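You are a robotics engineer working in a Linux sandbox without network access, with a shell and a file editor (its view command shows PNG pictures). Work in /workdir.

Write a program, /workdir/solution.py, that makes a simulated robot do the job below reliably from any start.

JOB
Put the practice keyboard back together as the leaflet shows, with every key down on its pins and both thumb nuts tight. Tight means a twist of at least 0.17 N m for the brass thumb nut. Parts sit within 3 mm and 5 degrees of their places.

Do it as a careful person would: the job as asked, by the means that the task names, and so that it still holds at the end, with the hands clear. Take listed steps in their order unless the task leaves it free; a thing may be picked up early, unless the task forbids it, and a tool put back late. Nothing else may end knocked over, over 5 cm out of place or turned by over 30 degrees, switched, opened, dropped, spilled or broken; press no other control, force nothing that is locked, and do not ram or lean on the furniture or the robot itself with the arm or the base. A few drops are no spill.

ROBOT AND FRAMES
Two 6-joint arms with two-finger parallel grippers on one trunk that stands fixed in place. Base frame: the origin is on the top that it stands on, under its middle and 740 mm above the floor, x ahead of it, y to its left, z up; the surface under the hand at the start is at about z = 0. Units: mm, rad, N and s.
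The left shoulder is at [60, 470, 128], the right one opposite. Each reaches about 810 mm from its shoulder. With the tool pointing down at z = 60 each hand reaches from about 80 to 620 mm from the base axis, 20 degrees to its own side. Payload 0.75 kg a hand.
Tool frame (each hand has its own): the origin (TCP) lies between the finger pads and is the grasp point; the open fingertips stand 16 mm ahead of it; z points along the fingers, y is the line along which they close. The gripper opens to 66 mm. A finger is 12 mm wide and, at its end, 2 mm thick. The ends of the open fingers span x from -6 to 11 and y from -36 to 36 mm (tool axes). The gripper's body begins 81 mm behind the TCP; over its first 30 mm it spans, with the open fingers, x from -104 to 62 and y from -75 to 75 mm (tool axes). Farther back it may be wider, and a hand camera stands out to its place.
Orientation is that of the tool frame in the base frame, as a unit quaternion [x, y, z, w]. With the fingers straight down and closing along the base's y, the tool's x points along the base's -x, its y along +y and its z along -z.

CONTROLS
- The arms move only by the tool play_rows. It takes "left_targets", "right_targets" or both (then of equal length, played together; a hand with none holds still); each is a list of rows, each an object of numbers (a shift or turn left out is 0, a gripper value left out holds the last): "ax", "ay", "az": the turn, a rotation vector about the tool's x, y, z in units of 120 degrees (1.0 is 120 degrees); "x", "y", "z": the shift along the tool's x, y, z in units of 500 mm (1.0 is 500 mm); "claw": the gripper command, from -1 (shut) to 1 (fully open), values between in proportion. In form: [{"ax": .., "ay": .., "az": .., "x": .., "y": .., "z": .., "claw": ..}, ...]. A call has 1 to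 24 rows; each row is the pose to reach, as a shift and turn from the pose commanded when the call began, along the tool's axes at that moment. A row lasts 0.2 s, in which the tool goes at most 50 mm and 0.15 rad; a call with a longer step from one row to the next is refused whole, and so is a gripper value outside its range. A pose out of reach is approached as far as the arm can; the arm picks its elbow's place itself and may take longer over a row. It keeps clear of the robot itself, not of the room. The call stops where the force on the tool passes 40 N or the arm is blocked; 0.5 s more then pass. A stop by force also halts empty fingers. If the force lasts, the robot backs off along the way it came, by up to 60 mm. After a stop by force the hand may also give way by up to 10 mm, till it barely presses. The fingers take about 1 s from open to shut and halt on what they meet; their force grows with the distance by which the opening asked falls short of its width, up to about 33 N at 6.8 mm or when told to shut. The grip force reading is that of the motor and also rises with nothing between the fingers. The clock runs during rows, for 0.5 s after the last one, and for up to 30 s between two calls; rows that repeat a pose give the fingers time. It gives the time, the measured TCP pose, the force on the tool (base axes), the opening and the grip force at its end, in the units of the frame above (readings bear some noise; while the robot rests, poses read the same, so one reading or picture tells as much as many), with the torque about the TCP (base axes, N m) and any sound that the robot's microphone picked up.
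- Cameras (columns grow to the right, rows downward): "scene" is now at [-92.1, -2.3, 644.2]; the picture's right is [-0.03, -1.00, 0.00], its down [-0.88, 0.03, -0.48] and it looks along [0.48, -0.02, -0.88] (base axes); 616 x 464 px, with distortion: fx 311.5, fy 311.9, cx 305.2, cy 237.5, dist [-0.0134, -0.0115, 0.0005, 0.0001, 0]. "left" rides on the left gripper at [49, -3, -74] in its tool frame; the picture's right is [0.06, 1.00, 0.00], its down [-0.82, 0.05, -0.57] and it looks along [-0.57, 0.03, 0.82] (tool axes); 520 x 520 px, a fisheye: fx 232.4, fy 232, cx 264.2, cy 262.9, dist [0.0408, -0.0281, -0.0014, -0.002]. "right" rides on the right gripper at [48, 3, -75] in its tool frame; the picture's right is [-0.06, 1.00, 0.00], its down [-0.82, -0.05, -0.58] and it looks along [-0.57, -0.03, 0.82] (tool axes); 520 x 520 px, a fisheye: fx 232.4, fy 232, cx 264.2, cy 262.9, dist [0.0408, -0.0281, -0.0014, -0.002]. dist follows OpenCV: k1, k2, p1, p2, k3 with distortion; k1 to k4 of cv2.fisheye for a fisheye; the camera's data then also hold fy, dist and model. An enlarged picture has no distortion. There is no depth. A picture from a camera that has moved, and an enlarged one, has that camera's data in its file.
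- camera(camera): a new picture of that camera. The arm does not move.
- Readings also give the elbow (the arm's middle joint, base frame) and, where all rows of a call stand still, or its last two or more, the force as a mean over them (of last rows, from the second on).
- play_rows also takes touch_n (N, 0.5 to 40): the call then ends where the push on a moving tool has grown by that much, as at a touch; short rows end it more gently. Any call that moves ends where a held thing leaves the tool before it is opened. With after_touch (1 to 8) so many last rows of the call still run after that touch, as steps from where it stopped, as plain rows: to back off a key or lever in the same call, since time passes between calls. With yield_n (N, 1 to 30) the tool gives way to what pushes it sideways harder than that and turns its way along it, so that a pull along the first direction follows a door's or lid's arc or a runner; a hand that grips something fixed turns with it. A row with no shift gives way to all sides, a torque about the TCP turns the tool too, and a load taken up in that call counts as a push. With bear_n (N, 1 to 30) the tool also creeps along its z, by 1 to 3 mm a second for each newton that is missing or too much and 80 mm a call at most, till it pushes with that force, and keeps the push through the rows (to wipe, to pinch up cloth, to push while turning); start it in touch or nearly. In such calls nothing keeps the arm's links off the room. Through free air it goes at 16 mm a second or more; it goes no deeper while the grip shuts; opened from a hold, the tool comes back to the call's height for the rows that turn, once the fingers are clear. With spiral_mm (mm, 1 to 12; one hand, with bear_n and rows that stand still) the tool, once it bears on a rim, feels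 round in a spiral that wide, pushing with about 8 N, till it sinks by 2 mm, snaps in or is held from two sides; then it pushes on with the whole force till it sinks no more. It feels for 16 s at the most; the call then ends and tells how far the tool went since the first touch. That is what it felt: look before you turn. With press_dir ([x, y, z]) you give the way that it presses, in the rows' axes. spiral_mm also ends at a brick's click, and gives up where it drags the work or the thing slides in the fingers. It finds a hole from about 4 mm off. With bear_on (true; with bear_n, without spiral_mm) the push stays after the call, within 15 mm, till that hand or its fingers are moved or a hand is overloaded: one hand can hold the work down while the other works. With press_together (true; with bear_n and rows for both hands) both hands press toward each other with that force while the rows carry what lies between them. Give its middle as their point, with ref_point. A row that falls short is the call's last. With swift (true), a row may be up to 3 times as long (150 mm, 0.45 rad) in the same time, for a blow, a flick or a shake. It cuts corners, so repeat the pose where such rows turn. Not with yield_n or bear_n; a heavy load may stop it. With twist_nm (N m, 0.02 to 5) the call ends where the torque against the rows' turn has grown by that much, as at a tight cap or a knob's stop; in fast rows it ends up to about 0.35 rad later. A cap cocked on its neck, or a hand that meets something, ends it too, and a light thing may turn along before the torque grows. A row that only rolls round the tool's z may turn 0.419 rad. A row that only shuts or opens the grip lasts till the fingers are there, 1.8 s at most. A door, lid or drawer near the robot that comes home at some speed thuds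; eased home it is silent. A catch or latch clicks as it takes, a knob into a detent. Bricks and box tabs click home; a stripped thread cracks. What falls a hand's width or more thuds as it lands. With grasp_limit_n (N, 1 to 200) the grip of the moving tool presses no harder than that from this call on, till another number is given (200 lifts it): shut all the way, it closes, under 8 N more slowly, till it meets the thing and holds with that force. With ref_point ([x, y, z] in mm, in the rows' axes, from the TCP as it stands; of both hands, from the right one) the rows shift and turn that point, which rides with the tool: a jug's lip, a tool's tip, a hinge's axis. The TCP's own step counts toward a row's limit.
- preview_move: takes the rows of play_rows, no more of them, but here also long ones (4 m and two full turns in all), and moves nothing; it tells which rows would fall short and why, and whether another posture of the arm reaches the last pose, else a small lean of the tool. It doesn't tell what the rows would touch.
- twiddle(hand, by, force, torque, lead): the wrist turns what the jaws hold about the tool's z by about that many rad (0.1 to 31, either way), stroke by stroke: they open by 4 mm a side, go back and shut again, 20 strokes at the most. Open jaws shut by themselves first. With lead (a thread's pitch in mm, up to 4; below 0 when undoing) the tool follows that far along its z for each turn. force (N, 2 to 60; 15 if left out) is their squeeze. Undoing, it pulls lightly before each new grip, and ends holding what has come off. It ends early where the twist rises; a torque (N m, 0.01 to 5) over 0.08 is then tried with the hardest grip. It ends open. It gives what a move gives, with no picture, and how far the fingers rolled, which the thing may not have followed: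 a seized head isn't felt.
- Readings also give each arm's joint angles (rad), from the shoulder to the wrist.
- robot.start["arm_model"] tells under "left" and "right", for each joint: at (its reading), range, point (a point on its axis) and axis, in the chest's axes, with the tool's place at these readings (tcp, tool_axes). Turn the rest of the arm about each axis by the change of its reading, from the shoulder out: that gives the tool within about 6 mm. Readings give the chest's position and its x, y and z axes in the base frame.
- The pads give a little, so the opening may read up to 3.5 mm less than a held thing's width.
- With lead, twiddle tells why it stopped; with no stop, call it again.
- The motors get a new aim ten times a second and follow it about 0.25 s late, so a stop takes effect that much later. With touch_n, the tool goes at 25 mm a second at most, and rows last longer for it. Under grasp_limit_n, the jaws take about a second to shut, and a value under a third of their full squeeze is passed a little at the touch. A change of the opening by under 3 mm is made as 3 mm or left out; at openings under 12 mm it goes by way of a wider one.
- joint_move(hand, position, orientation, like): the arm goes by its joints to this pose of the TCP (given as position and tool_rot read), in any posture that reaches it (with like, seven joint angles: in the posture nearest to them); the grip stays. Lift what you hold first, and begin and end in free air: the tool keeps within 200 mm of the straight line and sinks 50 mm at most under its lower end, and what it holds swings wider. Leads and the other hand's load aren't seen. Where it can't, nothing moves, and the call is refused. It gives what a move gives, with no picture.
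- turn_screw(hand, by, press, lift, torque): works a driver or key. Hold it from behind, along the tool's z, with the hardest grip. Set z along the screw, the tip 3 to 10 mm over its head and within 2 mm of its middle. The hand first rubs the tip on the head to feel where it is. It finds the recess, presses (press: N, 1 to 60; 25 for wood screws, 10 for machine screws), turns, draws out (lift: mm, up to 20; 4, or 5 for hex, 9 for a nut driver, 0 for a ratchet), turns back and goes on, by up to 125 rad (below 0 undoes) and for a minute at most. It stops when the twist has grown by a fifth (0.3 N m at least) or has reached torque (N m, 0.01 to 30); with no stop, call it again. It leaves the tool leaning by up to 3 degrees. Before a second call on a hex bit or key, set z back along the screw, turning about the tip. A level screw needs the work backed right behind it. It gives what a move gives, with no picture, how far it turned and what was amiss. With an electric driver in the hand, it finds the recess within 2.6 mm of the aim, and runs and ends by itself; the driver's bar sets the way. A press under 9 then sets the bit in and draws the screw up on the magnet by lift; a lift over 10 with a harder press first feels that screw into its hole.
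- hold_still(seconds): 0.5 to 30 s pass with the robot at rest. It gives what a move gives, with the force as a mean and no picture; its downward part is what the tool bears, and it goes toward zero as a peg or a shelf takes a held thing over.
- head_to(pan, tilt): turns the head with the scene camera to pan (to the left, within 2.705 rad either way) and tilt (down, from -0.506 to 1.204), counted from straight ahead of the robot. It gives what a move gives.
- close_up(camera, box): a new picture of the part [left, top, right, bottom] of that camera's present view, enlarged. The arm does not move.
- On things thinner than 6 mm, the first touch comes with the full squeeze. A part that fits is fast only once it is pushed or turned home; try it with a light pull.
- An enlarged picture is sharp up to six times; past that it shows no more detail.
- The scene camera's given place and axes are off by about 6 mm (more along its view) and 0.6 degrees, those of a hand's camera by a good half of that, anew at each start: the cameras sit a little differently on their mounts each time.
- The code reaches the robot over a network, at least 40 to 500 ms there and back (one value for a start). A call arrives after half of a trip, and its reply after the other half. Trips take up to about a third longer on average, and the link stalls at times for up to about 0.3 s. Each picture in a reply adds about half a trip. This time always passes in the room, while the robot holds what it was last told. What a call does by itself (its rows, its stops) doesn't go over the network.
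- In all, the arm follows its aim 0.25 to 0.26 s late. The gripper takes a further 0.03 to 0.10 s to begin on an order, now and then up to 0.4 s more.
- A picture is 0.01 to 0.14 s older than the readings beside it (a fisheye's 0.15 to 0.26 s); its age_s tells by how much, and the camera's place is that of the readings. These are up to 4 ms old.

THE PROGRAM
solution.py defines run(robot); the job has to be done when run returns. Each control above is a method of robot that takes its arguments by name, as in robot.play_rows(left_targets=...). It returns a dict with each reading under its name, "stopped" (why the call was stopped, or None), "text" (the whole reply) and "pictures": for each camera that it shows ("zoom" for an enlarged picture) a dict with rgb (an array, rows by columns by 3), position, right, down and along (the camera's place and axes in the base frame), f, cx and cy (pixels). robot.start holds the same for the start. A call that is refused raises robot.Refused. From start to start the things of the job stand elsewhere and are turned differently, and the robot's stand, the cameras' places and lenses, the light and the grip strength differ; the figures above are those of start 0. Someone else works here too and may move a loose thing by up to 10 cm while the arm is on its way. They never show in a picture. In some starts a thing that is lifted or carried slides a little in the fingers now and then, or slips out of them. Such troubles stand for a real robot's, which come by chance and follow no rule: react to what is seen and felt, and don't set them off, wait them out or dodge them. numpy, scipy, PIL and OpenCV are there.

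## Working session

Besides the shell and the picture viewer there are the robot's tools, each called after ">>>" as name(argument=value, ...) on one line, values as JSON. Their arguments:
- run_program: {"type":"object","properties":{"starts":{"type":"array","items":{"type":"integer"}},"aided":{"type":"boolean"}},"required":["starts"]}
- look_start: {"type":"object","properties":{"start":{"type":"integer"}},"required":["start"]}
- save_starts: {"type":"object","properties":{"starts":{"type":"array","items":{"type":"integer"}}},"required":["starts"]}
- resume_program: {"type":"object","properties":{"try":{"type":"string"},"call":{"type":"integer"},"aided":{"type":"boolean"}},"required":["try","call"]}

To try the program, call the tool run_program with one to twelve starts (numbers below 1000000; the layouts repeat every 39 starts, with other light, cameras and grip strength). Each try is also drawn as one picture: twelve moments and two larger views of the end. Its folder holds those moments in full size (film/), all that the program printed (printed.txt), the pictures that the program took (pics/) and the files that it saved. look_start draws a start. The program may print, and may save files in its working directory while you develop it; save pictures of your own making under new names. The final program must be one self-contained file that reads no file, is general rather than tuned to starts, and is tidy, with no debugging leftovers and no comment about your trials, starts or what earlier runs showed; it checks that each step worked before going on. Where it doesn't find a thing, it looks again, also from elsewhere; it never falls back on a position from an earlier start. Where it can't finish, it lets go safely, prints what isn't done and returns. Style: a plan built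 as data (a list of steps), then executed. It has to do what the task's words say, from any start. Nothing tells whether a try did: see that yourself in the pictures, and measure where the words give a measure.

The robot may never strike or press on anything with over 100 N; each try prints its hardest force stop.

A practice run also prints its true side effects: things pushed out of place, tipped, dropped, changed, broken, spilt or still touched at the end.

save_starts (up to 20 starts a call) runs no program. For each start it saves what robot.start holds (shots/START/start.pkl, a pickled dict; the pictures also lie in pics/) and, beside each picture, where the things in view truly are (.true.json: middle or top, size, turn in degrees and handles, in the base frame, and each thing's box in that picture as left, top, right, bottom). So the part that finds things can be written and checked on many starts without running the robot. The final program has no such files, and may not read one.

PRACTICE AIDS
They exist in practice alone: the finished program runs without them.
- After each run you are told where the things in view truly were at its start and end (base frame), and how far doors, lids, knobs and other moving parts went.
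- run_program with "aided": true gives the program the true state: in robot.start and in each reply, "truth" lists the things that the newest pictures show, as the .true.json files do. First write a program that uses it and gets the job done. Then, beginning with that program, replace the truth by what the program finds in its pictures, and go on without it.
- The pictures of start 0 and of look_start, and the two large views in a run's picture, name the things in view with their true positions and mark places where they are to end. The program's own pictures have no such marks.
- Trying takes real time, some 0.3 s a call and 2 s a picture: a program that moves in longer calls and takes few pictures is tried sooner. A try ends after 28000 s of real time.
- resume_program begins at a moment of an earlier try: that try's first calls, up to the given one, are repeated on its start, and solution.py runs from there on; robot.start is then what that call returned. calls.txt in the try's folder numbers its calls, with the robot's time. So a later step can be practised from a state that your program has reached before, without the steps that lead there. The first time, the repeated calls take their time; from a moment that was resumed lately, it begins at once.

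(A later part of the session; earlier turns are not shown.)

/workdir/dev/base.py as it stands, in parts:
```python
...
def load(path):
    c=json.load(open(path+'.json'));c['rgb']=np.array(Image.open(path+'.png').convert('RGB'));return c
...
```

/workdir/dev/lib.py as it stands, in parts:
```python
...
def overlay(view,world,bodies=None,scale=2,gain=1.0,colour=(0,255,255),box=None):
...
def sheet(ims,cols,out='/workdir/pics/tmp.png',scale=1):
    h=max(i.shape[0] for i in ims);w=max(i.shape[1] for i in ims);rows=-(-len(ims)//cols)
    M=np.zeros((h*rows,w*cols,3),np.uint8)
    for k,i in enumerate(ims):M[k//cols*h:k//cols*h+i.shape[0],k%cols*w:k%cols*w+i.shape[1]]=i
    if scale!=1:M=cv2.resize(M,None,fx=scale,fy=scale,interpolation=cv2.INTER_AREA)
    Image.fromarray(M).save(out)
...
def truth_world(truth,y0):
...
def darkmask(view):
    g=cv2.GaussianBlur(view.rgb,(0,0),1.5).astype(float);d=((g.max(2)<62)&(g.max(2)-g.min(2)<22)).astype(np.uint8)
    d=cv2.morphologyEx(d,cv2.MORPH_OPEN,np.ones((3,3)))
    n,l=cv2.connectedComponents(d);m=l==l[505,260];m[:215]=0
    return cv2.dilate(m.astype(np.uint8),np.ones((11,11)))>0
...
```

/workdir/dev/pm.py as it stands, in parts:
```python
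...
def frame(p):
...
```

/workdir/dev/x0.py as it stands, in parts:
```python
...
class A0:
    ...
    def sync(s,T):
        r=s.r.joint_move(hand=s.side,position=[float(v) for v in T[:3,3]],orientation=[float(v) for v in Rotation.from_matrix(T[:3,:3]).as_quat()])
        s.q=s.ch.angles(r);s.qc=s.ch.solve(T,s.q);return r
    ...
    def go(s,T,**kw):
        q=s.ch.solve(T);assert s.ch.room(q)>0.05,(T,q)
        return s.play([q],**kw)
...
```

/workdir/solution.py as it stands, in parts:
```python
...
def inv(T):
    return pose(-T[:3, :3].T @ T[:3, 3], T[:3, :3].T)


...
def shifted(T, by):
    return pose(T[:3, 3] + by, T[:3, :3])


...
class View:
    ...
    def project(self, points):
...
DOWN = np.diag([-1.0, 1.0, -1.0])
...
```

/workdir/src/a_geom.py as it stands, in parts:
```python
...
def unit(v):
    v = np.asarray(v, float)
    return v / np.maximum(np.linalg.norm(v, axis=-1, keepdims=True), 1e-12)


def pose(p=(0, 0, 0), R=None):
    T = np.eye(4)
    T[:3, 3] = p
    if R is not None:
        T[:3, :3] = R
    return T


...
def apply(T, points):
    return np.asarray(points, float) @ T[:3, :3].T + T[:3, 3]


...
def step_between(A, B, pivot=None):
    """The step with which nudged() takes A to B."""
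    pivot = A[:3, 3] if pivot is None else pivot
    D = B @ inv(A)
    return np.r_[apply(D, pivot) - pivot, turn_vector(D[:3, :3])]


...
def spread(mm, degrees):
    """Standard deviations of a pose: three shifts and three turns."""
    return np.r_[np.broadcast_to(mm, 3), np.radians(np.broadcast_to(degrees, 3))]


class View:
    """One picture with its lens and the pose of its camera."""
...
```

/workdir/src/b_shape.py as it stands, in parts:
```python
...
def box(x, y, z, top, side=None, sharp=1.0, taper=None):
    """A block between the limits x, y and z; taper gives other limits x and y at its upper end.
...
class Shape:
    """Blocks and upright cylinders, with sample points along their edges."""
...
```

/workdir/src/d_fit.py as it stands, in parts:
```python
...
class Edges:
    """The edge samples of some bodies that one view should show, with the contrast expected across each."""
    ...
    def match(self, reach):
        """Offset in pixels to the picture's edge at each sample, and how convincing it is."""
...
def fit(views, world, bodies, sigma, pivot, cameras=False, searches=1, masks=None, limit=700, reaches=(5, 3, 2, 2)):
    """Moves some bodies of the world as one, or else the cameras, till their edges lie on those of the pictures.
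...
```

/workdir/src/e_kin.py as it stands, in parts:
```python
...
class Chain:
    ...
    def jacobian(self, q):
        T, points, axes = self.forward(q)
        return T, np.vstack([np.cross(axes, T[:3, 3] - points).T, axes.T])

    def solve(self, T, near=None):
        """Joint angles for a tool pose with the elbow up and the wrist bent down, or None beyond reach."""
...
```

View /workdir/pics/tmp.png

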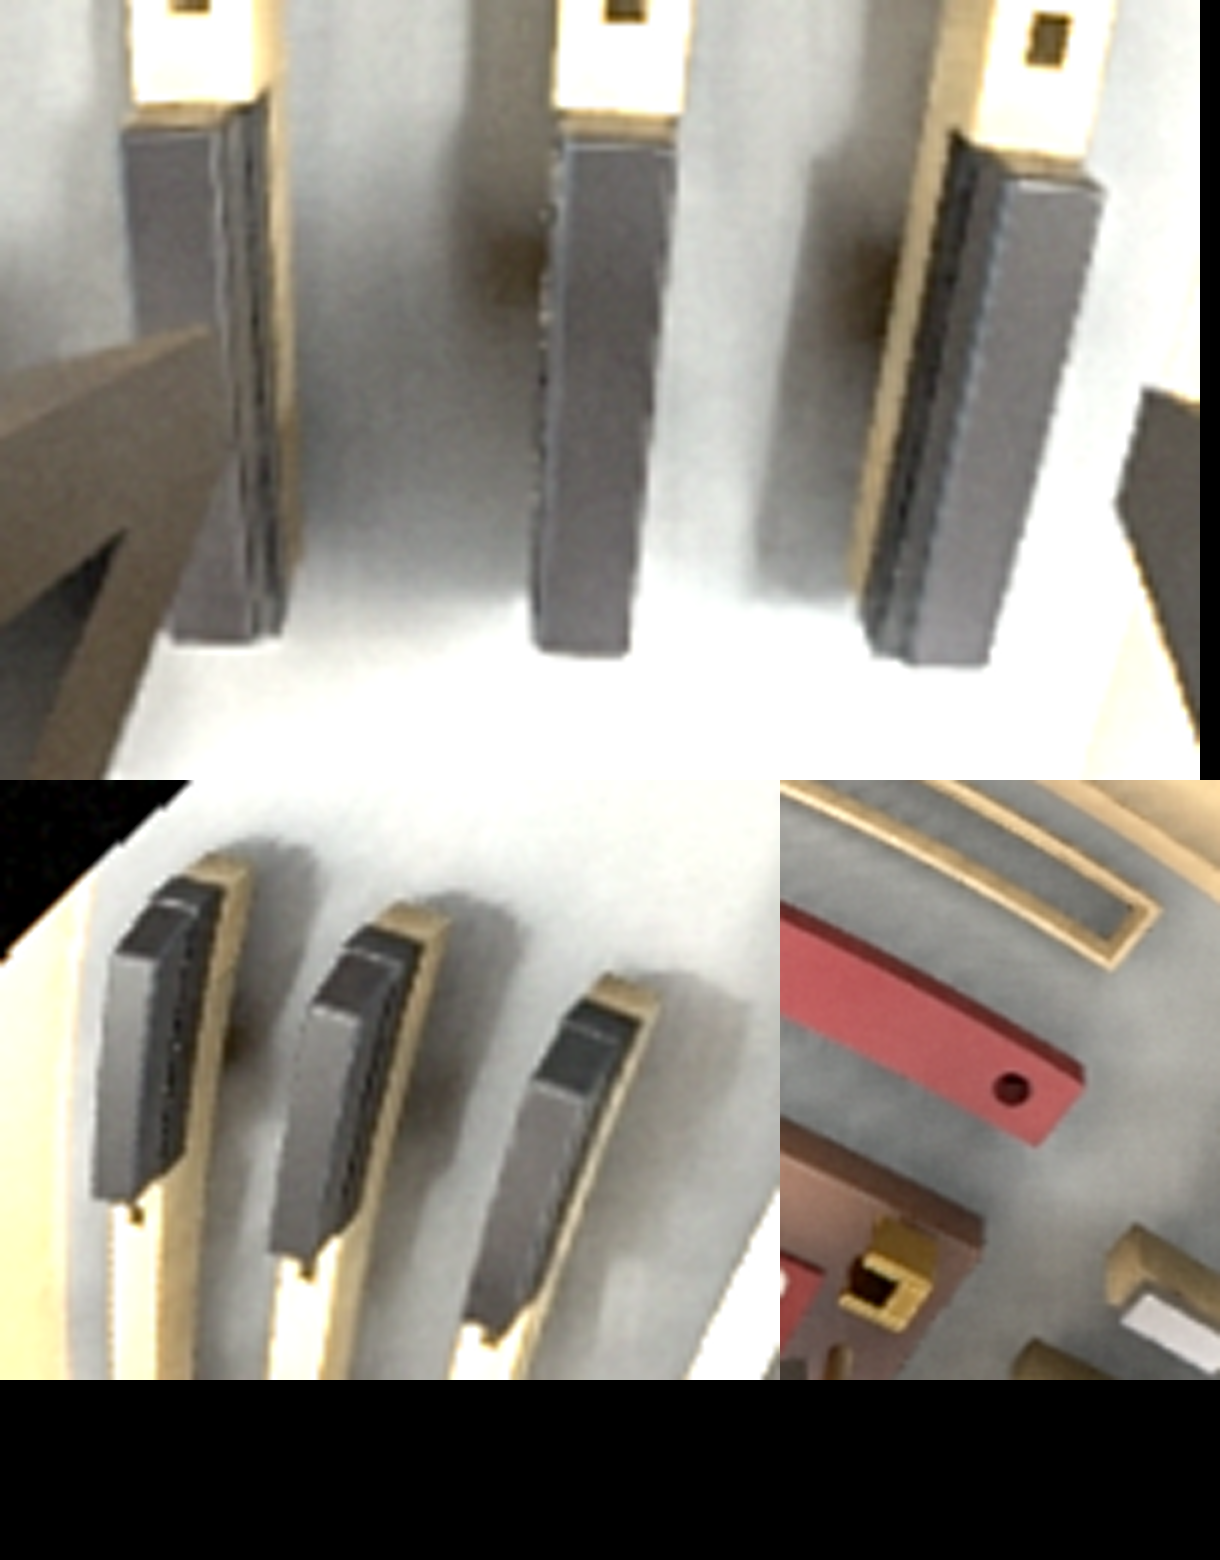

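```bash
cd /workdir; cat > src/c2_grip.py <<'E'
# -------------------------------------------------------------- the gripper
# In the tool frame.  A finger's origin lies on the tool's axis when the fingers are shut.

TIP = np.array([2.5, 0.0, 16.0])
OPEN = 66.0


def finger_shape(s):
    tip, mid, root = (((x0, x1), (s * y0, s * y1)) for x0, x1, y0, y1 in
                      ((-3, 8, 0, 2), (-22.5, 17.5, 4.5, 23), (-31, 28, 6, 30)))
    return Shape([box(*mid, (-34, 16), 'robot', taper=tip),
                  box(*root, (-52, -34), 'robot', sharp=0, taper=mid),
                  box(*root, (-84, -52), 'robot', sharp=0)])


FINGERS = {s: finger_shape(s) for s in (1, -1)}
PALM = Shape([box((-32, 32), (-76, 76), (-112, -81), 'robot', sharp=0),
              box((-106, -30), (-26, 26), (-142, -88), 'robot', sharp=0),
              box((-32, 32), (-32, 32), (-215, -112), 'robot', sharp=0)])
LENS = Shape([box((30, 64), (-13, 13), (-102, -74), 'robot', sharp=0)])


def gripper(T, gap):
    """The bodies of a gripper at the pose T."""
    return [(FINGERS[s], T @ pose(s * gap / 2 * Y)) for s in (1, -1)] + [(PALM, T), (LENS, T)]


E
mv src/c2_grip.py src/cg_grip.py; ls src
cat >> dev/lib.py <<'E'
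def refine(items,shape,sig_pose,sig_face=1.0,reach=3,cam=False):
    """items: (views, world, body indices sharing one motion[, masks]); returns offsets of the faces of shape"""
    nf=len(shape.solids)*6;H=np.eye(nf)/sig_face**2;g=np.zeros(nf)
    for views,world,B in items:
        Js=[];Ks=[];os_=[];ws=[]
        for v in views:
            e=Edges(v,world,B,pitch=3,limit=3000,mask=getattr(v,'mask',None))
            if not len(e):continue
            off,bel=e.match(reach);K=np.zeros((len(e),nf))
            for i in range(len(e)):
                sh,T=world[e.body[i]]
                if sh is not shape:continue
                s=e.sample[i];o=sh.owner[s];ed=sh.edge[s]
                sl=e.slope[i]@T[:3,:3]
                if ed<12:
                    ax=ed//4;sb,sc=divmod(ed%4,2);fa,fb=2*((ax+1)%3)+sb,2*((ax+2)%3)+sc
                    N=np.linalg.inv(np.array([sh.normals[o,fa],sh.normals[o,fb],sh.along[s]]))
                    K[i,6*o+fa]=sl@N[:,0];K[i,6*o+fb]=sl@N[:,1]
                else:
                    r=unit((apply(inv(T),e.points[i])-sh.centre[o])*[1,1,0]);K[i,6*o]=sl@r;K[i,6*o+1]=sl[0];K[i,6*o+2]=sl[1]
                    if ed<14:K[i,6*o+4+ed-12]=sl[2]*(2*(ed-12)-1)
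            Js.append(e.jacobian(world[B[0]][1][:3,3]));Ks.append(K);os_.append(off);ws.append(bel/(1+(off/1.5)**2)/np.hypot(.45,.12/e.scale)**2/6)
        if not Js:continue
        J,K,o,w=np.vstack(Js),np.vstack(Ks),np.concatenate(os_),np.concatenate(ws)
        A=np.linalg.inv(J.T@(J*w[:,None])+np.diag(sig_pose**-2.));C=K.T@(J*w[:,None])
        H+=K.T@(K*w[:,None])-C@A@C.T;g+=K.T@(w*o)-C@A@(J.T@(w*o))
    x=np.linalg.solve(H,g);sd=np.sqrt(np.diag(np.linalg.inv(H)))
    for i,s in enumerate(shape.solids):
        c=s.corners;lo,hi=c.reshape(8,3).min(0),c.reshape(8,3).max(0);d=x[6*i:6*i+6];u=sd[6*i:6*i+6]
        if s.round:print(i,s.top,'rod x %.2f y %.2f r %.2f z %.2f %.2f'%(shape.centre[i,0]+d[1],shape.centre[i,1]+d[2],shape.radius[i]+d[0],lo[2]-d[4],hi[2]+d[5]),'d',d[[1,2,0,4,5]],'sd',u[[1,2,0,4,5]])
        else:print(i,s.top,np.c_[lo-d[::2],hi+d[1::2]].ravel(),'d',d,'sd',u)
    return x
E
cat > /tmp/a.py <<'E'
exec(open('/workdir/dev/lib.py').read())
MR={'left':np.array([[0.0602,-0.8167,-0.5739],[0.9982,0.0493,0.0345],[0.0002,-0.5749,0.8182]]),'right':np.array([[-0.0598,-0.8168,-0.5739],[0.9982,-0.049,-0.0343],[-0.0001,-0.5749,0.8182]])}
W=gripper(np.eye(4),66)[:3];ims=[];items=[]
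for side,sg in (('left',1),('right',-1)):
    D=[]
    for n in range(39):
        st=pickle.load(open(f'shots/{n}/start.pkl','rb'));v=View(st['pictures'][side]);v.T=M=pose((48.05,-2.85*sg,-74.55),MR[side])
        f=fit([v],W,[0,1],spread(3.5,.4),M[:3,3],cameras=True,searches=3)
        D.append(np.r_[step_between(M,v.T)*[1,1,1,57,57,57],f.score,f.count])
        if n<3:ims.append(overlay(v,W,[0,1],2,2.2,box=(20,180,500,400)))
        if f.score>.4:items.append(([v],W,[0,1]))
    D=np.array(D);print(np.median(D,0),D.std(0));print(D[:,6])
refine(items,FINGERS[1],spread(3.5,.4));refine(items,FINGERS[-1],spread(3.5,.4))
sheet(ims,2,scale=.65)
E
python /tmp/a.py
```

```text
a_geom.py
b_shape.py
c_parts.py
cg_grip.py
d_fit.py
e_kin.py
[ -2.9    0.42   3.95  -0.01   0.3   -0.03   0.68 119.  ] [2.63 1.87 3.06 0.1  0.08 0.17 0.06 6.63]
[0.66 0.81 0.68 0.68 0.75 0.73 0.65 0.63 0.69 0.65 0.68 0.71 0.64 0.7  0.68 0.68 0.69 0.68 0.7  0.64 0.71 0.62 0.74 0.72 0.64 0.66 0.71 0.65 0.7  0.63 0.79 0.41 0.62 0.69 0.65 0.69 0.72 0.65 0.7 ]
[ -2.48  -0.06   2.77  -0.06   0.24   0.1    0.67 118.  ] [2.42 1.99 3.06 0.09 0.07 0.17 0.05 5.71]
[0.6  0.64 0.64 0.68 0.66 0.7  0.67 0.57 0.69 0.74 0.67 0.63 0.64 0.7  0.68 0.66 0.63 0.7  0.73 0.63 0.73 0.68 0.62 0.6  0.66 0.5  0.62 0.58 0.62 0.75 0.64 0.68 0.67 0.69 0.71 0.7  0.67 0.7  0.67]
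0 robot [-21.85  17.48  -0.2   23.13 -34.17  17.55] d [-0.65 -0.02  0.2   0.13  0.17  1.55] sd [0.51 0.14 0.29 0.45 0.27 0.57]
1 robot [-31.   28.    4.5  30.  -52.  -34. ] d [0. 0. 0. 0. 0. 0.] sd [1. 1. 1. 1. 1. 1.]
2 robot [-31.  28.   6.  30. -84. -52.] d [0. 0. 0. 0. 0. 0.] sd [1. 1. 1. 1. 1. 1.]
0 robot [-21.4   17.49 -23.4    0.4  -34.09  17.09] d [-1.1  -0.01  0.4   0.4   0.09  1.09] sd [0.5  0.14 0.45 0.29 0.27 0.57]
1 robot [-31.   28.  -30.   -4.5 -52.  -34. ] d [0. 0. 0. 0. 0. 0.] sd [1. 1. 1. 1. 1. 1.]
2 robot [-31.  28. -30.  -6. -84. -52.] d [0. 0. 0. 0. 0. 0.] sd [1. 1. 1. 1. 1. 1.]
```

View /workdir/pics/tmp.png

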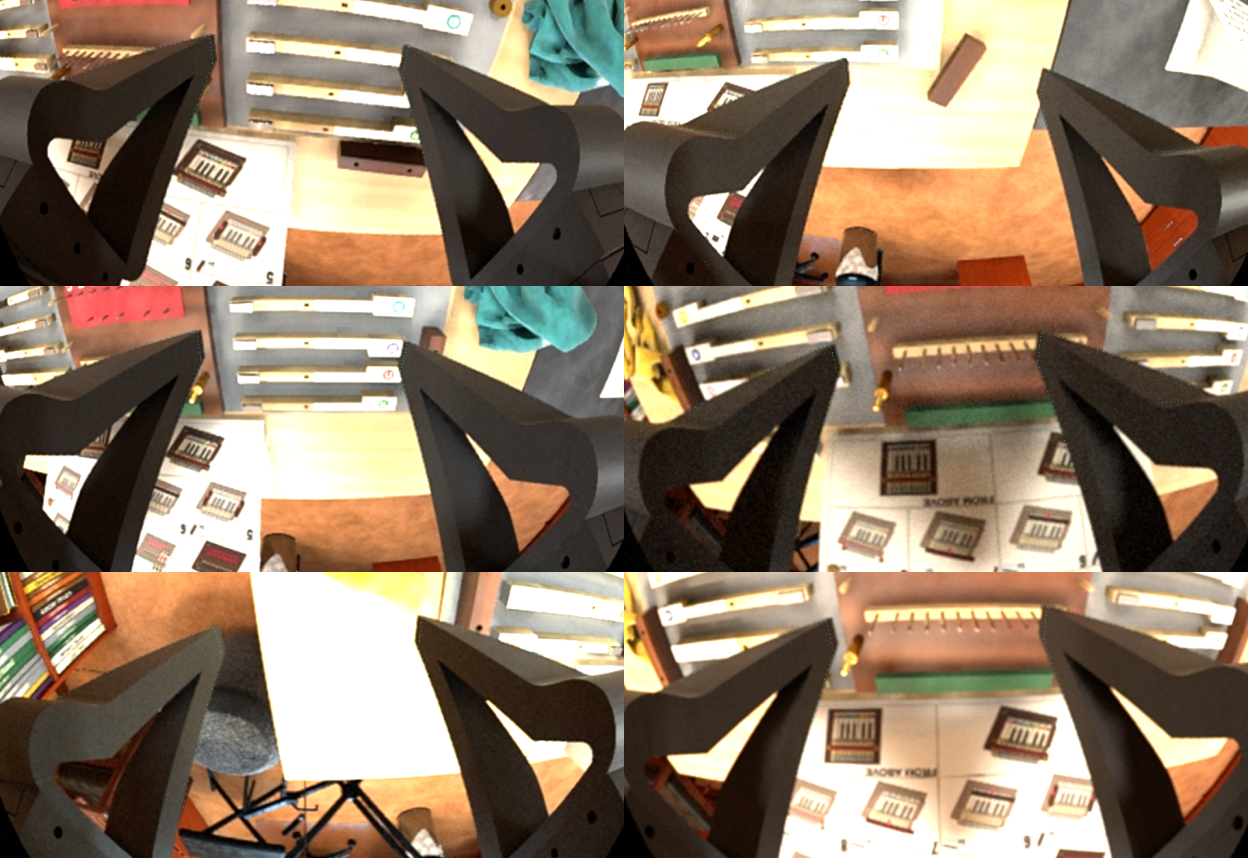

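```bash
cd /workdir; cat > /tmp/a.py <<'E'
exec(open('/workdir/dev/lib.py').read())
ML=np.array([[0.0602,-0.8167,-0.5739],[0.9982,0.0493,0.0345],[0.0002,-0.5749,0.8182]])
rec,st=pickle.load(open('runs/014_start35/rec.pkl','rb'))
M=pose((48.05,-2.85,-74.55),ML)
R=[r for r in rec if r['name']=='fingers']
v=View(R[0]['hand']);v.T=M;fit([v],gripper(np.eye(4),66)[:3],[0,1],spread(3.5,.4),M[:3,3],cameras=True,searches=3);print(step_between(M,v.T)*[1,1,1,57,57,57]);M1=v.T
for r in R:
    v=View(r['hand']);v.T=M1;W=gripper(np.eye(4),r['gap'])[:3]
    o=[fit([v],W,[i],spread((.01,2,.01),.01),M[:3,3],searches=2) for i in (0,1)]
    print(r['gap'],[(f.T[1,3].round(2),round(f.score,2),f.count) for f in o],r['gap']+o[0].T[1,3]-o[1].T[1,3])
E
python /tmp/a.py
```

```text
[-6.55 -3.21  4.19  0.16  0.22 -0.01]
66.0 [(np.float64(0.16), np.float64(0.59), 56), (np.float64(-0.04), np.float64(0.8), 58)] 66.19524308852269
49.9 [(np.float64(0.3), np.float64(0.5), 62), (np.float64(-0.26), np.float64(0.84), 60)] 50.4587470514855
33.0 [(np.float64(0.32), np.float64(0.48), 58), (np.float64(-0.31), np.float64(0.86), 57)] 33.63303781256202
13.0 [(np.float64(0.57), np.float64(0.51), 56), (np.float64(-0.35), np.float64(0.86), 56)] 13.917978102026286
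0.0 [(np.float64(-0.3), np.float64(0.64), 48), (np.float64(0.24), np.float64(0.88), 24)] -0.5410185224826916
```

```bash
cd /workdir; cat > /tmp/a.py <<'E'
exec(open('/workdir/dev/lib.py').read())
out=pickle.load(open('/tmp/cal1.pkl','rb'))
np.set_printoptions(precision=4)
for (s,side),(res,st) in out.items():
    rec,y0,st=pickle.load(open(f'runs/013_start{s}/rec.pkl','rb'));R=[r for r in rec if r['side']==side]
    W=truth_world(st['truth'],y0);B=[i for i in range(len(W)) if i!=1]
    H=np.zeros((5,5));g=np.zeros(5)
    for r,x in list(zip(R,res))[:13]:
        v=View(r['pic']);v.T=x['T'];e=Edges(v,W,B,limit=2000,mask=darkmask(v));off,bel=e.match(3)
        d=e.pixels-v.c;rad=np.sum(d*e.normal,1);r2=np.sum(d*d,1)/232**2
        K=np.c_[rad,rad*r2,d[:,1]*e.normal[:,1],e.normal];J=e.jacobian(v.T[:3,3]);w=bel/(1+(off/1.)**2)/np.hypot(.45,.12/e.scale)**2/6
        A=np.linalg.inv(J.T@(J*w[:,None]));C=K.T@(J*w[:,None]);H+=K.T@(K*w[:,None])-C@A@C.T;g+=K.T@(w*off)-C@A@(J.T@(w*off))
    print(s,side,np.linalg.solve(H,g),np.sqrt(np.diag(np.linalg.inv(H))))
    k=[0,3,4];print('   ',np.linalg.solve(H[np.ix_(k,k)],g[k]))
for n in range(6):
    st=pickle.load(open(f'shots/{n}/start.pkl','rb'));p=st['pictures']['scene'];print(p['f'],p['fy'],p['cx'],p['cy'],p['dist'],st['pictures']['left']['dist'])
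E
python /tmp/a.py
```

```text
35 left [ 0.0018 -0.0018  0.001   0.8144 -0.1335] [0.001  0.0007 0.0005 0.308  0.2453]
    [-0.0005  0.8932 -0.098 ]
35 right [-0.0003 -0.0009  0.0002 -0.1006 -0.205 ] [0.0009 0.0006 0.0004 0.2847 0.2087]
    [-0.0013 -0.1551 -0.1531]
12 left [ 0.0003 -0.0019  0.0009  0.7019 -0.474 ] [0.001  0.0007 0.0005 0.3027 0.239 ]
    [-0.002   0.7505 -0.4179]
311.5 311.9 305.2 237.5 [-0.0134 -0.0115  0.0005  0.0001  0.    ] [ 0.0408 -0.0281 -0.0014 -0.002 ]
318.5 319.0 305.2 237.5 [-0.0134 -0.0115  0.0005  0.0001  0.    ] [ 0.0408 -0.0281 -0.0014 -0.002 ]
269.5 269.9 305.2 237.5 [-0.0134 -0.0115  0.0005  0.0001  0.    ] [ 0.0408 -0.0281 -0.0014 -0.002 ]
315.1 315.6 305.2 237.5 [-0.0134 -0.0115  0.0005  0.0001  0.    ] [ 0.0408 -0.0281 -0.0014 -0.002 ]
310.1 310.6 305.2 237.5 [-0.0134 -0.0115  0.0005  0.0001  0.    ] [ 0.0408 -0.0281 -0.0014 -0.002 ]
292.6 293.1 305.2 237.5 [-0.0134 -0.0115  0.0005  0.0001  0.    ] [ 0.0408 -0.0281 -0.0014 -0.002 ]
```

```bash
cd /workdir; cat > dev/x5.py <<'E'
def run(robot):
    L,R=A0(robot,'left'),A0(robot,'right')
    for A in (L,R):
        A.sync(shifted(A.ch.pose(A.q),[0,0,15]));A.go(pose((280,A.ch.sign*470,280),DOWN))
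    robot.head_to(pan=0,tilt=0.98)
    p=robot.camera(camera='scene')['pictures']['scene'];v=View(p)
    u=v.project(np.array([(x,y,0) for x in (-10,660) for y in (-640,0,640)]))
    lo,hi=np.maximum(u.min(0),0),np.minimum(u.max(0),v.size);size=(hi-lo)/[3,2];tiles=[]
    for j in range(2):
        for i in range(3):
            a=np.maximum(lo+size*[i,j]-8,0);b=np.minimum(lo+size*[i+1,j+1]+8,v.size)
            tiles.append(robot.close_up(camera='scene',box=[*map(float,a),*map(float,b)])['pictures']['zoom'])
    pickle.dump((p,tiles,robot.start),open('rec.pkl','wb'))
E
cat src/*.py dev/x0.py dev/x5.py > solution.py
```

```text
(no output)
```

>>> run_program(starts=[0,2,8,17,26,28], aided=true)

```text
start 0: the program ran to its end; ended at 11 s after 12 calls; force stops 0; side effects: none; picture: runs/015_start0/film.png
truly, at the start (base frame, mm): red-dot piano key middle [431.0, 192.0, 22.0], turned -180.0 degrees; orange-dot piano key middle [543.0, -408.0, 9.0], turned -92.0 degrees; yellow-dot piano key middle [327.0, -332.0, 22.0], turned 0.0 degrees; green-dot piano key middle [480.0, 192.0, 22.0], turned 180.0 degrees; teal-dot piano key middle [336.0, 192.0, 22.0], turned -180.0 degrees; blue-dot piano key middle [379.0, -332.0, 22.0], turned 0.0 degrees; purple-dot piano key middle [392.0, 192.0, 22.0], turned -180.0 degrees; pink-dot piano key middle [433.0, -332.0, 22.0], turned 0.0 degrees; black piano key middle [290.0, 167.0, 24.0], turned -180.0 degrees; black piano key middle [247.0, 167.0, 24.0], turned 180.0 degrees; black piano key middle [204.0, 167.0, 24.0], turned 180.0 degrees; black piano key middle [282.0, -307.0, 24.0], turned 0.0 degrees; black piano key middle [237.0, -307.0, 24.0], turned 0.0 degrees; cheek block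 middle [533.0, 255.0, 17.0], turned 177.0 degrees; cheek block middle [425.0, -478.0, 25.0], turned -90.0 degrees; front slat middle [185.0, -70.0, 21.0], turned -90.0 degrees
truly, at the end (base frame, mm): red-dot piano key middle [431.0, 192.0, 22.0], turned -180.0 degrees; orange-dot piano key middle [543.0, -408.0, 9.0], turned -92.0 degrees; yellow-dot piano key middle [327.0, -332.0, 22.0], turned 0.0 degrees; green-dot piano key middle [480.0, 192.0, 22.0], turned 180.0 degrees; teal-dot piano key middle [336.0, 192.0, 22.0], turned -180.0 degrees; blue-dot piano key middle [379.0, -332.0, 22.0], turned 0.0 degrees; purple-dot piano key middle [392.0, 192.0, 22.0], turned -180.0 degrees; pink-dot piano key middle [433.0, -332.0, 22.0], turned 0.0 degrees; black piano key middle [290.0, 167.0, 24.0], turned -180.0 degrees; black piano key middle [247.0, 167.0, 24.0], turned 180.0 degrees; black piano key middle [204.0, 167.0, 24.0], turned 180.0 degrees; black piano key middle [282.0, -307.0, 24.0], turned 0.0 degrees; black piano key middle [237.0, -307.0, 24.0], turned 0.0 degrees; cheek block middle [533.0, 255.0, 17.0], turned 177.0 degrees; cheek block middle [425.0, -478.0, 25.0], turned -90.0 degrees; front slat middle [185.0, -70.0, 21.0], turned -90.0 degrees

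start 2: the program ran to its end; ended at 13 s after 12 calls; force stops 0; side effects: none; picture: runs/015_start2/film.png
truly, at the start (base frame, mm): red-dot piano key middle [431.0, 242.0, 22.0], turned 180.0 degrees; orange-dot piano key middle [485.0, -282.0, 22.0], turned 0.0 degrees; yellow-dot piano key middle [327.0, -282.0, 22.0], turned 0.0 degrees; green-dot piano key middle [480.0, 242.0, 22.0], turned 180.0 degrees; teal-dot piano key middle [336.0, 242.0, 22.0], turned 180.0 degrees; blue-dot piano key middle [379.0, -282.0, 22.0], turned 0.0 degrees; purple-dot piano key middle [392.0, 242.0, 22.0], turned 180.0 degrees; pink-dot piano key middle [433.0, -282.0, 22.0], turned 0.0 degrees; black piano key middle [290.0, 217.0, 24.0], turned 180.0 degrees; black piano key middle [247.0, 217.0, 24.0], turned 180.0 degrees; black piano key middle [151.0, 219.0, 22.0], turned 32.0 degrees; black piano key middle [282.0, -257.0, 24.0], turned 0.0 degrees; black piano key middle [153.0, -251.0, 22.0], turned -134.0 degrees; cheek block middle [425.0, 388.0, 25.0], turned -90.0 degrees; cheek block middle [425.0, -428.0, 25.0], turned -90.0 degrees; front slat middle [126.0, -53.0, 4.0], turned 80.0 degrees
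truly, at the end (base frame, mm): red-dot piano key middle [431.0, 242.0, 22.0], turned 180.0 degrees; orange-dot piano key middle [485.0, -282.0, 22.0], turned 0.0 degrees; yellow-dot piano key middle [327.0, -282.0, 22.0], turned 0.0 degrees; green-dot piano key middle [480.0, 242.0, 22.0], turned 180.0 degrees; teal-dot piano key middle [336.0, 242.0, 22.0], turned 180.0 degrees; blue-dot piano key middle [379.0, -282.0, 22.0], turned 0.0 degrees; purple-dot piano key middle [392.0, 242.0, 22.0], turned 180.0 degrees; pink-dot piano key middle [433.0, -282.0, 22.0], turned 0.0 degrees; black piano key middle [290.0, 217.0, 24.0], turned 180.0 degrees; black piano key middle [247.0, 217.0, 24.0], turned 180.0 degrees; black piano key middle [151.0, 219.0, 22.0], turned 32.0 degrees; black piano key middle [282.0, -257.0, 24.0], turned 0.0 degrees; black piano key middle [153.0, -251.0, 22.0], turned -134.0 degrees; cheek block middle [425.0, 388.0, 25.0], turned -90.0 degrees; cheek block middle [425.0, -428.0, 25.0], turned -90.0 degrees; front slat middle [126.0, -53.0, 4.0], turned 80.0 degrees

start 8: the program ran to its end; ended at 8 s after 12 calls; force stops 0; side effects: none; picture: runs/015_start8/film.png
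truly, at the start (base frame, mm): red-dot piano key middle [431.0, 242.0, 22.0], turned 180.0 degrees; orange-dot piano key middle [485.0, -282.0, 22.0], turned 0.0 degrees; yellow-dot piano key middle [327.0, -282.0, 22.0], turned 0.0 degrees; green-dot piano key middle [480.0, 242.0, 22.0], turned 180.0 degrees; teal-dot piano key middle [336.0, 242.0, 22.0], turned 180.0 degrees; blue-dot piano key middle [379.0, -282.0, 22.0], turned 0.0 degrees; purple-dot piano key middle [392.0, 242.0, 22.0], turned 180.0 degrees; pink-dot piano key middle [433.0, -282.0, 22.0], turned 0.0 degrees; black piano key middle [290.0, 217.0, 24.0], turned 180.0 degrees; black piano key middle [247.0, 217.0, 24.0], turned 180.0 degrees; black piano key middle [130.0, 184.0, 21.0], turned 114.0 degrees; black piano key middle [282.0, -257.0, 24.0], turned 0.0 degrees; black piano key middle [237.0, -257.0, 24.0], turned 0.0 degrees; cheek block middle [425.0, 388.0, 25.0], turned -90.0 degrees; cheek block middle [425.0, -428.0, 25.0], turned -90.0 degrees; front slat middle [185.0, -20.0, 21.0], turned -90.0 degrees
truly, at the end (base frame, mm): red-dot piano key middle [431.0, 242.0, 22.0], turned 180.0 degrees; orange-dot piano key middle [485.0, -282.0, 22.0], turned 0.0 degrees; yellow-dot piano key middle [327.0, -282.0, 22.0], turned 0.0 degrees; green-dot piano key middle [480.0, 242.0, 22.0], turned 180.0 degrees; teal-dot piano key middle [336.0, 242.0, 22.0], turned 180.0 degrees; blue-dot piano key middle [379.0, -282.0, 22.0], turned 0.0 degrees; purple-dot piano key middle [392.0, 242.0, 22.0], turned 180.0 degrees; pink-dot piano key middle [433.0, -282.0, 22.0], turned 0.0 degrees; black piano key middle [290.0, 217.0, 24.0], turned 180.0 degrees; black piano key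 middle [247.0, 217.0, 24.0], turned 180.0 degrees; black piano key middle [130.0, 184.0, 21.0], turned 114.0 degrees; black piano key middle [282.0, -257.0, 24.0], turned 0.0 degrees; black piano key middle [237.0, -257.0, 24.0], turned 0.0 degrees; cheek block middle [425.0, 388.0, 25.0], turned -90.0 degrees; cheek block middle [425.0, -428.0, 25.0], turned -90.0 degrees; front slat middle [185.0, -20.0, 21.0], turned -90.0 degrees

start 17: the program ran to its end; ended at 9 s after 12 calls; force stops 0; side effects: none; picture: runs/015_start17/film.png
truly, at the start (base frame, mm): red-dot piano key middle [431.0, 292.0, 22.0], turned 180.0 degrees; orange-dot piano key middle [485.0, -232.0, 22.0], turned 0.0 degrees; yellow-dot piano key middle [327.0, -232.0, 22.0], turned 0.0 degrees; green-dot piano key middle [480.0, 292.0, 22.0], turned 180.0 degrees; teal-dot piano key middle [336.0, 292.0, 22.0], turned 180.0 degrees; blue-dot piano key middle [525.0, -355.0, 14.0], turned 1.0 degrees; purple-dot piano key middle [392.0, 292.0, 22.0], turned 180.0 degrees; pink-dot piano key middle [433.0, -232.0, 22.0], turned 0.0 degrees; black piano key middle [290.0, 267.0, 24.0], turned 180.0 degrees; black piano key middle [247.0, 267.0, 24.0], turned 180.0 degrees; black piano key middle [148.0, 255.0, 21.0], turned 154.0 degrees; black piano key middle [282.0, -207.0, 24.0], turned 0.0 degrees; black piano key middle [237.0, -207.0, 24.0], turned 0.0 degrees; cheek block middle [464.0, 448.0, 25.0], turned -68.0 degrees; cheek block middle [425.0, -378.0, 25.0], turned -90.0 degrees; front slat middle [185.0, 30.0, 21.0], turned -90.0 degrees
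truly, at the end (base frame, mm): red-dot piano key middle [431.0, 292.0, 22.0], turned 180.0 degrees; orange-dot piano key middle [485.0, -232.0, 22.0], turned 0.0 degrees; yellow-dot piano key middle [327.0, -232.0, 22.0], turned 0.0 degrees; green-dot piano key middle [480.0, 292.0, 22.0], turned 180.0 degrees; teal-dot piano key middle [336.0, 292.0, 22.0], turned 180.0 degrees; blue-dot piano key middle [525.0, -355.0, 14.0], turned 1.0 degrees; purple-dot piano key middle [392.0, 292.0, 22.0], turned 180.0 degrees; pink-dot piano key middle [433.0, -232.0, 22.0], turned 0.0 degrees; black piano key middle [290.0, 267.0, 24.0], turned 180.0 degrees; black piano key middle [247.0, 267.0, 24.0], turned 180.0 degrees; black piano key middle [148.0, 255.0, 21.0], turned 154.0 degrees; black piano key middle [282.0, -207.0, 24.0], turned 0.0 degrees; black piano key middle [237.0, -207.0, 24.0], turned 0.0 degrees; cheek block middle [464.0, 448.0, 25.0], turned -68.0 degrees; cheek block middle [425.0, -378.0, 25.0], turned -90.0 degrees; front slat middle [185.0, 30.0, 21.0], turned -90.0 degrees

start 26: the program ran to its end; ended at 9 s after 12 calls; force stops 0; side effects: none; picture: runs/015_start26/film.png
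truly, at the start (base frame, mm): red-dot piano key middle [431.0, 242.0, 22.0], turned 180.0 degrees; orange-dot piano key middle [485.0, -282.0, 22.0], turned 0.0 degrees; yellow-dot piano key middle [327.0, -282.0, 22.0], turned 0.0 degrees; green-dot piano key middle [480.0, 242.0, 22.0], turned 180.0 degrees; teal-dot piano key middle [336.0, 242.0, 22.0], turned 180.0 degrees; blue-dot piano key middle [379.0, -282.0, 22.0], turned 0.0 degrees; purple-dot piano key middle [392.0, 242.0, 22.0], turned 180.0 degrees; pink-dot piano key middle [433.0, -282.0, 22.0], turned 0.0 degrees; black piano key middle [290.0, 217.0, 24.0], turned 180.0 degrees; black piano key middle [247.0, 217.0, 24.0], turned 180.0 degrees; black piano key middle [111.0, 181.0, 20.0], turned -101.0 degrees; black piano key middle [282.0, -257.0, 24.0], turned 0.0 degrees; black piano key middle [225.0, -318.0, 24.0], turned 6.0 degrees; cheek block middle [547.0, 376.0, 11.0], turned 159.0 degrees; cheek block middle [425.0, -428.0, 25.0], turned -90.0 degrees; front slat middle [143.0, -197.0, 20.0], turned -2.0 degrees
truly, at the end (base frame, mm): red-dot piano key middle [431.0, 242.0, 22.0], turned 180.0 degrees; orange-dot piano key middle [485.0, -282.0, 22.0], turned 0.0 degrees; yellow-dot piano key middle [327.0, -282.0, 22.0], turned 0.0 degrees; green-dot piano key middle [480.0, 242.0, 22.0], turned 180.0 degrees; teal-dot piano key middle [336.0, 242.0, 22.0], turned 180.0 degrees; blue-dot piano key middle [379.0, -282.0, 22.0], turned 0.0 degrees; purple-dot piano key middle [392.0, 242.0, 22.0], turned 180.0 degrees; pink-dot piano key middle [433.0, -282.0, 22.0], turned 0.0 degrees; black piano key middle [290.0, 217.0, 24.0], turned 180.0 degrees; black piano key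 middle [247.0, 217.0, 24.0], turned 180.0 degrees; black piano key middle [111.0, 181.0, 20.0], turned -101.0 degrees; black piano key middle [282.0, -257.0, 24.0], turned 0.0 degrees; black piano key middle [225.0, -318.0, 24.0], turned 6.0 degrees; cheek block middle [547.0, 376.0, 11.0], turned 159.0 degrees; cheek block middle [425.0, -428.0, 25.0], turned -90.0 degrees; front slat middle [143.0, -197.0, 20.0], turned -2.0 degrees

start 28: the program ran to its end; ended at 11 s after 12 calls; force stops 0; side effects: none; picture: runs/015_start28/film.png
truly, at the start (base frame, mm): red-dot piano key middle [431.0, 342.0, 22.0], turned 180.0 degrees; orange-dot piano key middle [485.0, -182.0, 22.0], turned 0.0 degrees; yellow-dot piano key middle [327.0, -182.0, 22.0], turned 0.0 degrees; green-dot piano key middle [480.0, 342.0, 22.0], turned 180.0 degrees; teal-dot piano key middle [336.0, 342.0, 22.0], turned 180.0 degrees; blue-dot piano key middle [379.0, -182.0, 22.0], turned 0.0 degrees; purple-dot piano key middle [392.0, 342.0, 22.0], turned 180.0 degrees; pink-dot piano key middle [433.0, -182.0, 22.0], turned 0.0 degrees; black piano key middle [290.0, 317.0, 24.0], turned 180.0 degrees; black piano key middle [247.0, 317.0, 24.0], turned 180.0 degrees; black piano key middle [45.0, 197.0, 16.0], turned 155.0 degrees; black piano key middle [282.0, -157.0, 24.0], turned 0.0 degrees; black piano key middle [237.0, -157.0, 24.0], turned 0.0 degrees; cheek block middle [425.0, 488.0, 25.0], turned -90.0 degrees; cheek block middle [500.0, -325.0, 25.0], turned -94.0 degrees; front slat middle [185.0, 80.0, 21.0], turned -90.0 degrees
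truly, at the end (base frame, mm): red-dot piano key middle [431.0, 342.0, 22.0], turned 180.0 degrees; orange-dot piano key middle [485.0, -182.0, 22.0], turned 0.0 degrees; yellow-dot piano key middle [327.0, -182.0, 22.0], turned 0.0 degrees; green-dot piano key middle [480.0, 342.0, 22.0], turned 180.0 degrees; teal-dot piano key middle [336.0, 342.0, 22.0], turned 180.0 degrees; blue-dot piano key middle [379.0, -182.0, 22.0], turned 0.0 degrees; purple-dot piano key middle [392.0, 342.0, 22.0], turned 180.0 degrees; pink-dot piano key middle [433.0, -182.0, 22.0], turned 0.0 degrees; black piano key middle [290.0, 317.0, 24.0], turned 180.0 degrees; black piano key middle [247.0, 317.0, 24.0], turned 180.0 degrees; black piano key middle [45.0, 197.0, 16.0], turned 155.0 degrees; black piano key middle [282.0, -157.0, 24.0], turned 0.0 degrees; black piano key middle [237.0, -157.0, 24.0], turned 0.0 degrees; cheek block middle [425.0, 488.0, 25.0], turned -90.0 degrees; cheek block middle [500.0, -325.0, 25.0], turned -94.0 degrees; front slat middle [185.0, 80.0, 21.0], turned -90.0 degrees
```

```bash
cd /workdir; cat > /tmp/a.py <<'E'
exec(open('/workdir/dev/lib.py').read())
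p,t,st=pickle.load(open('runs/015_start26/rec.pkl','rb'))
print([(x['rgb'].shape,x['f'],x['cx'],x['cy']) for x in t])
sheet([x['rgb'] for x in t],3,scale=.72)
E
python /tmp/a.py
```

```text
[((462, 616, 3), 787.0, 868.7, 291.5), ((462, 616, 3), 812.4, 307.1, 290.7), ((462, 616, 3), 771.6, -249.7, 290.4), ((462, 616, 3), 774.4, 864.6, -25.0), ((462, 616, 3), 809.7, 307.1, -27.3), ((462, 616, 3), 758.9, -245.6, -20.2)]
```

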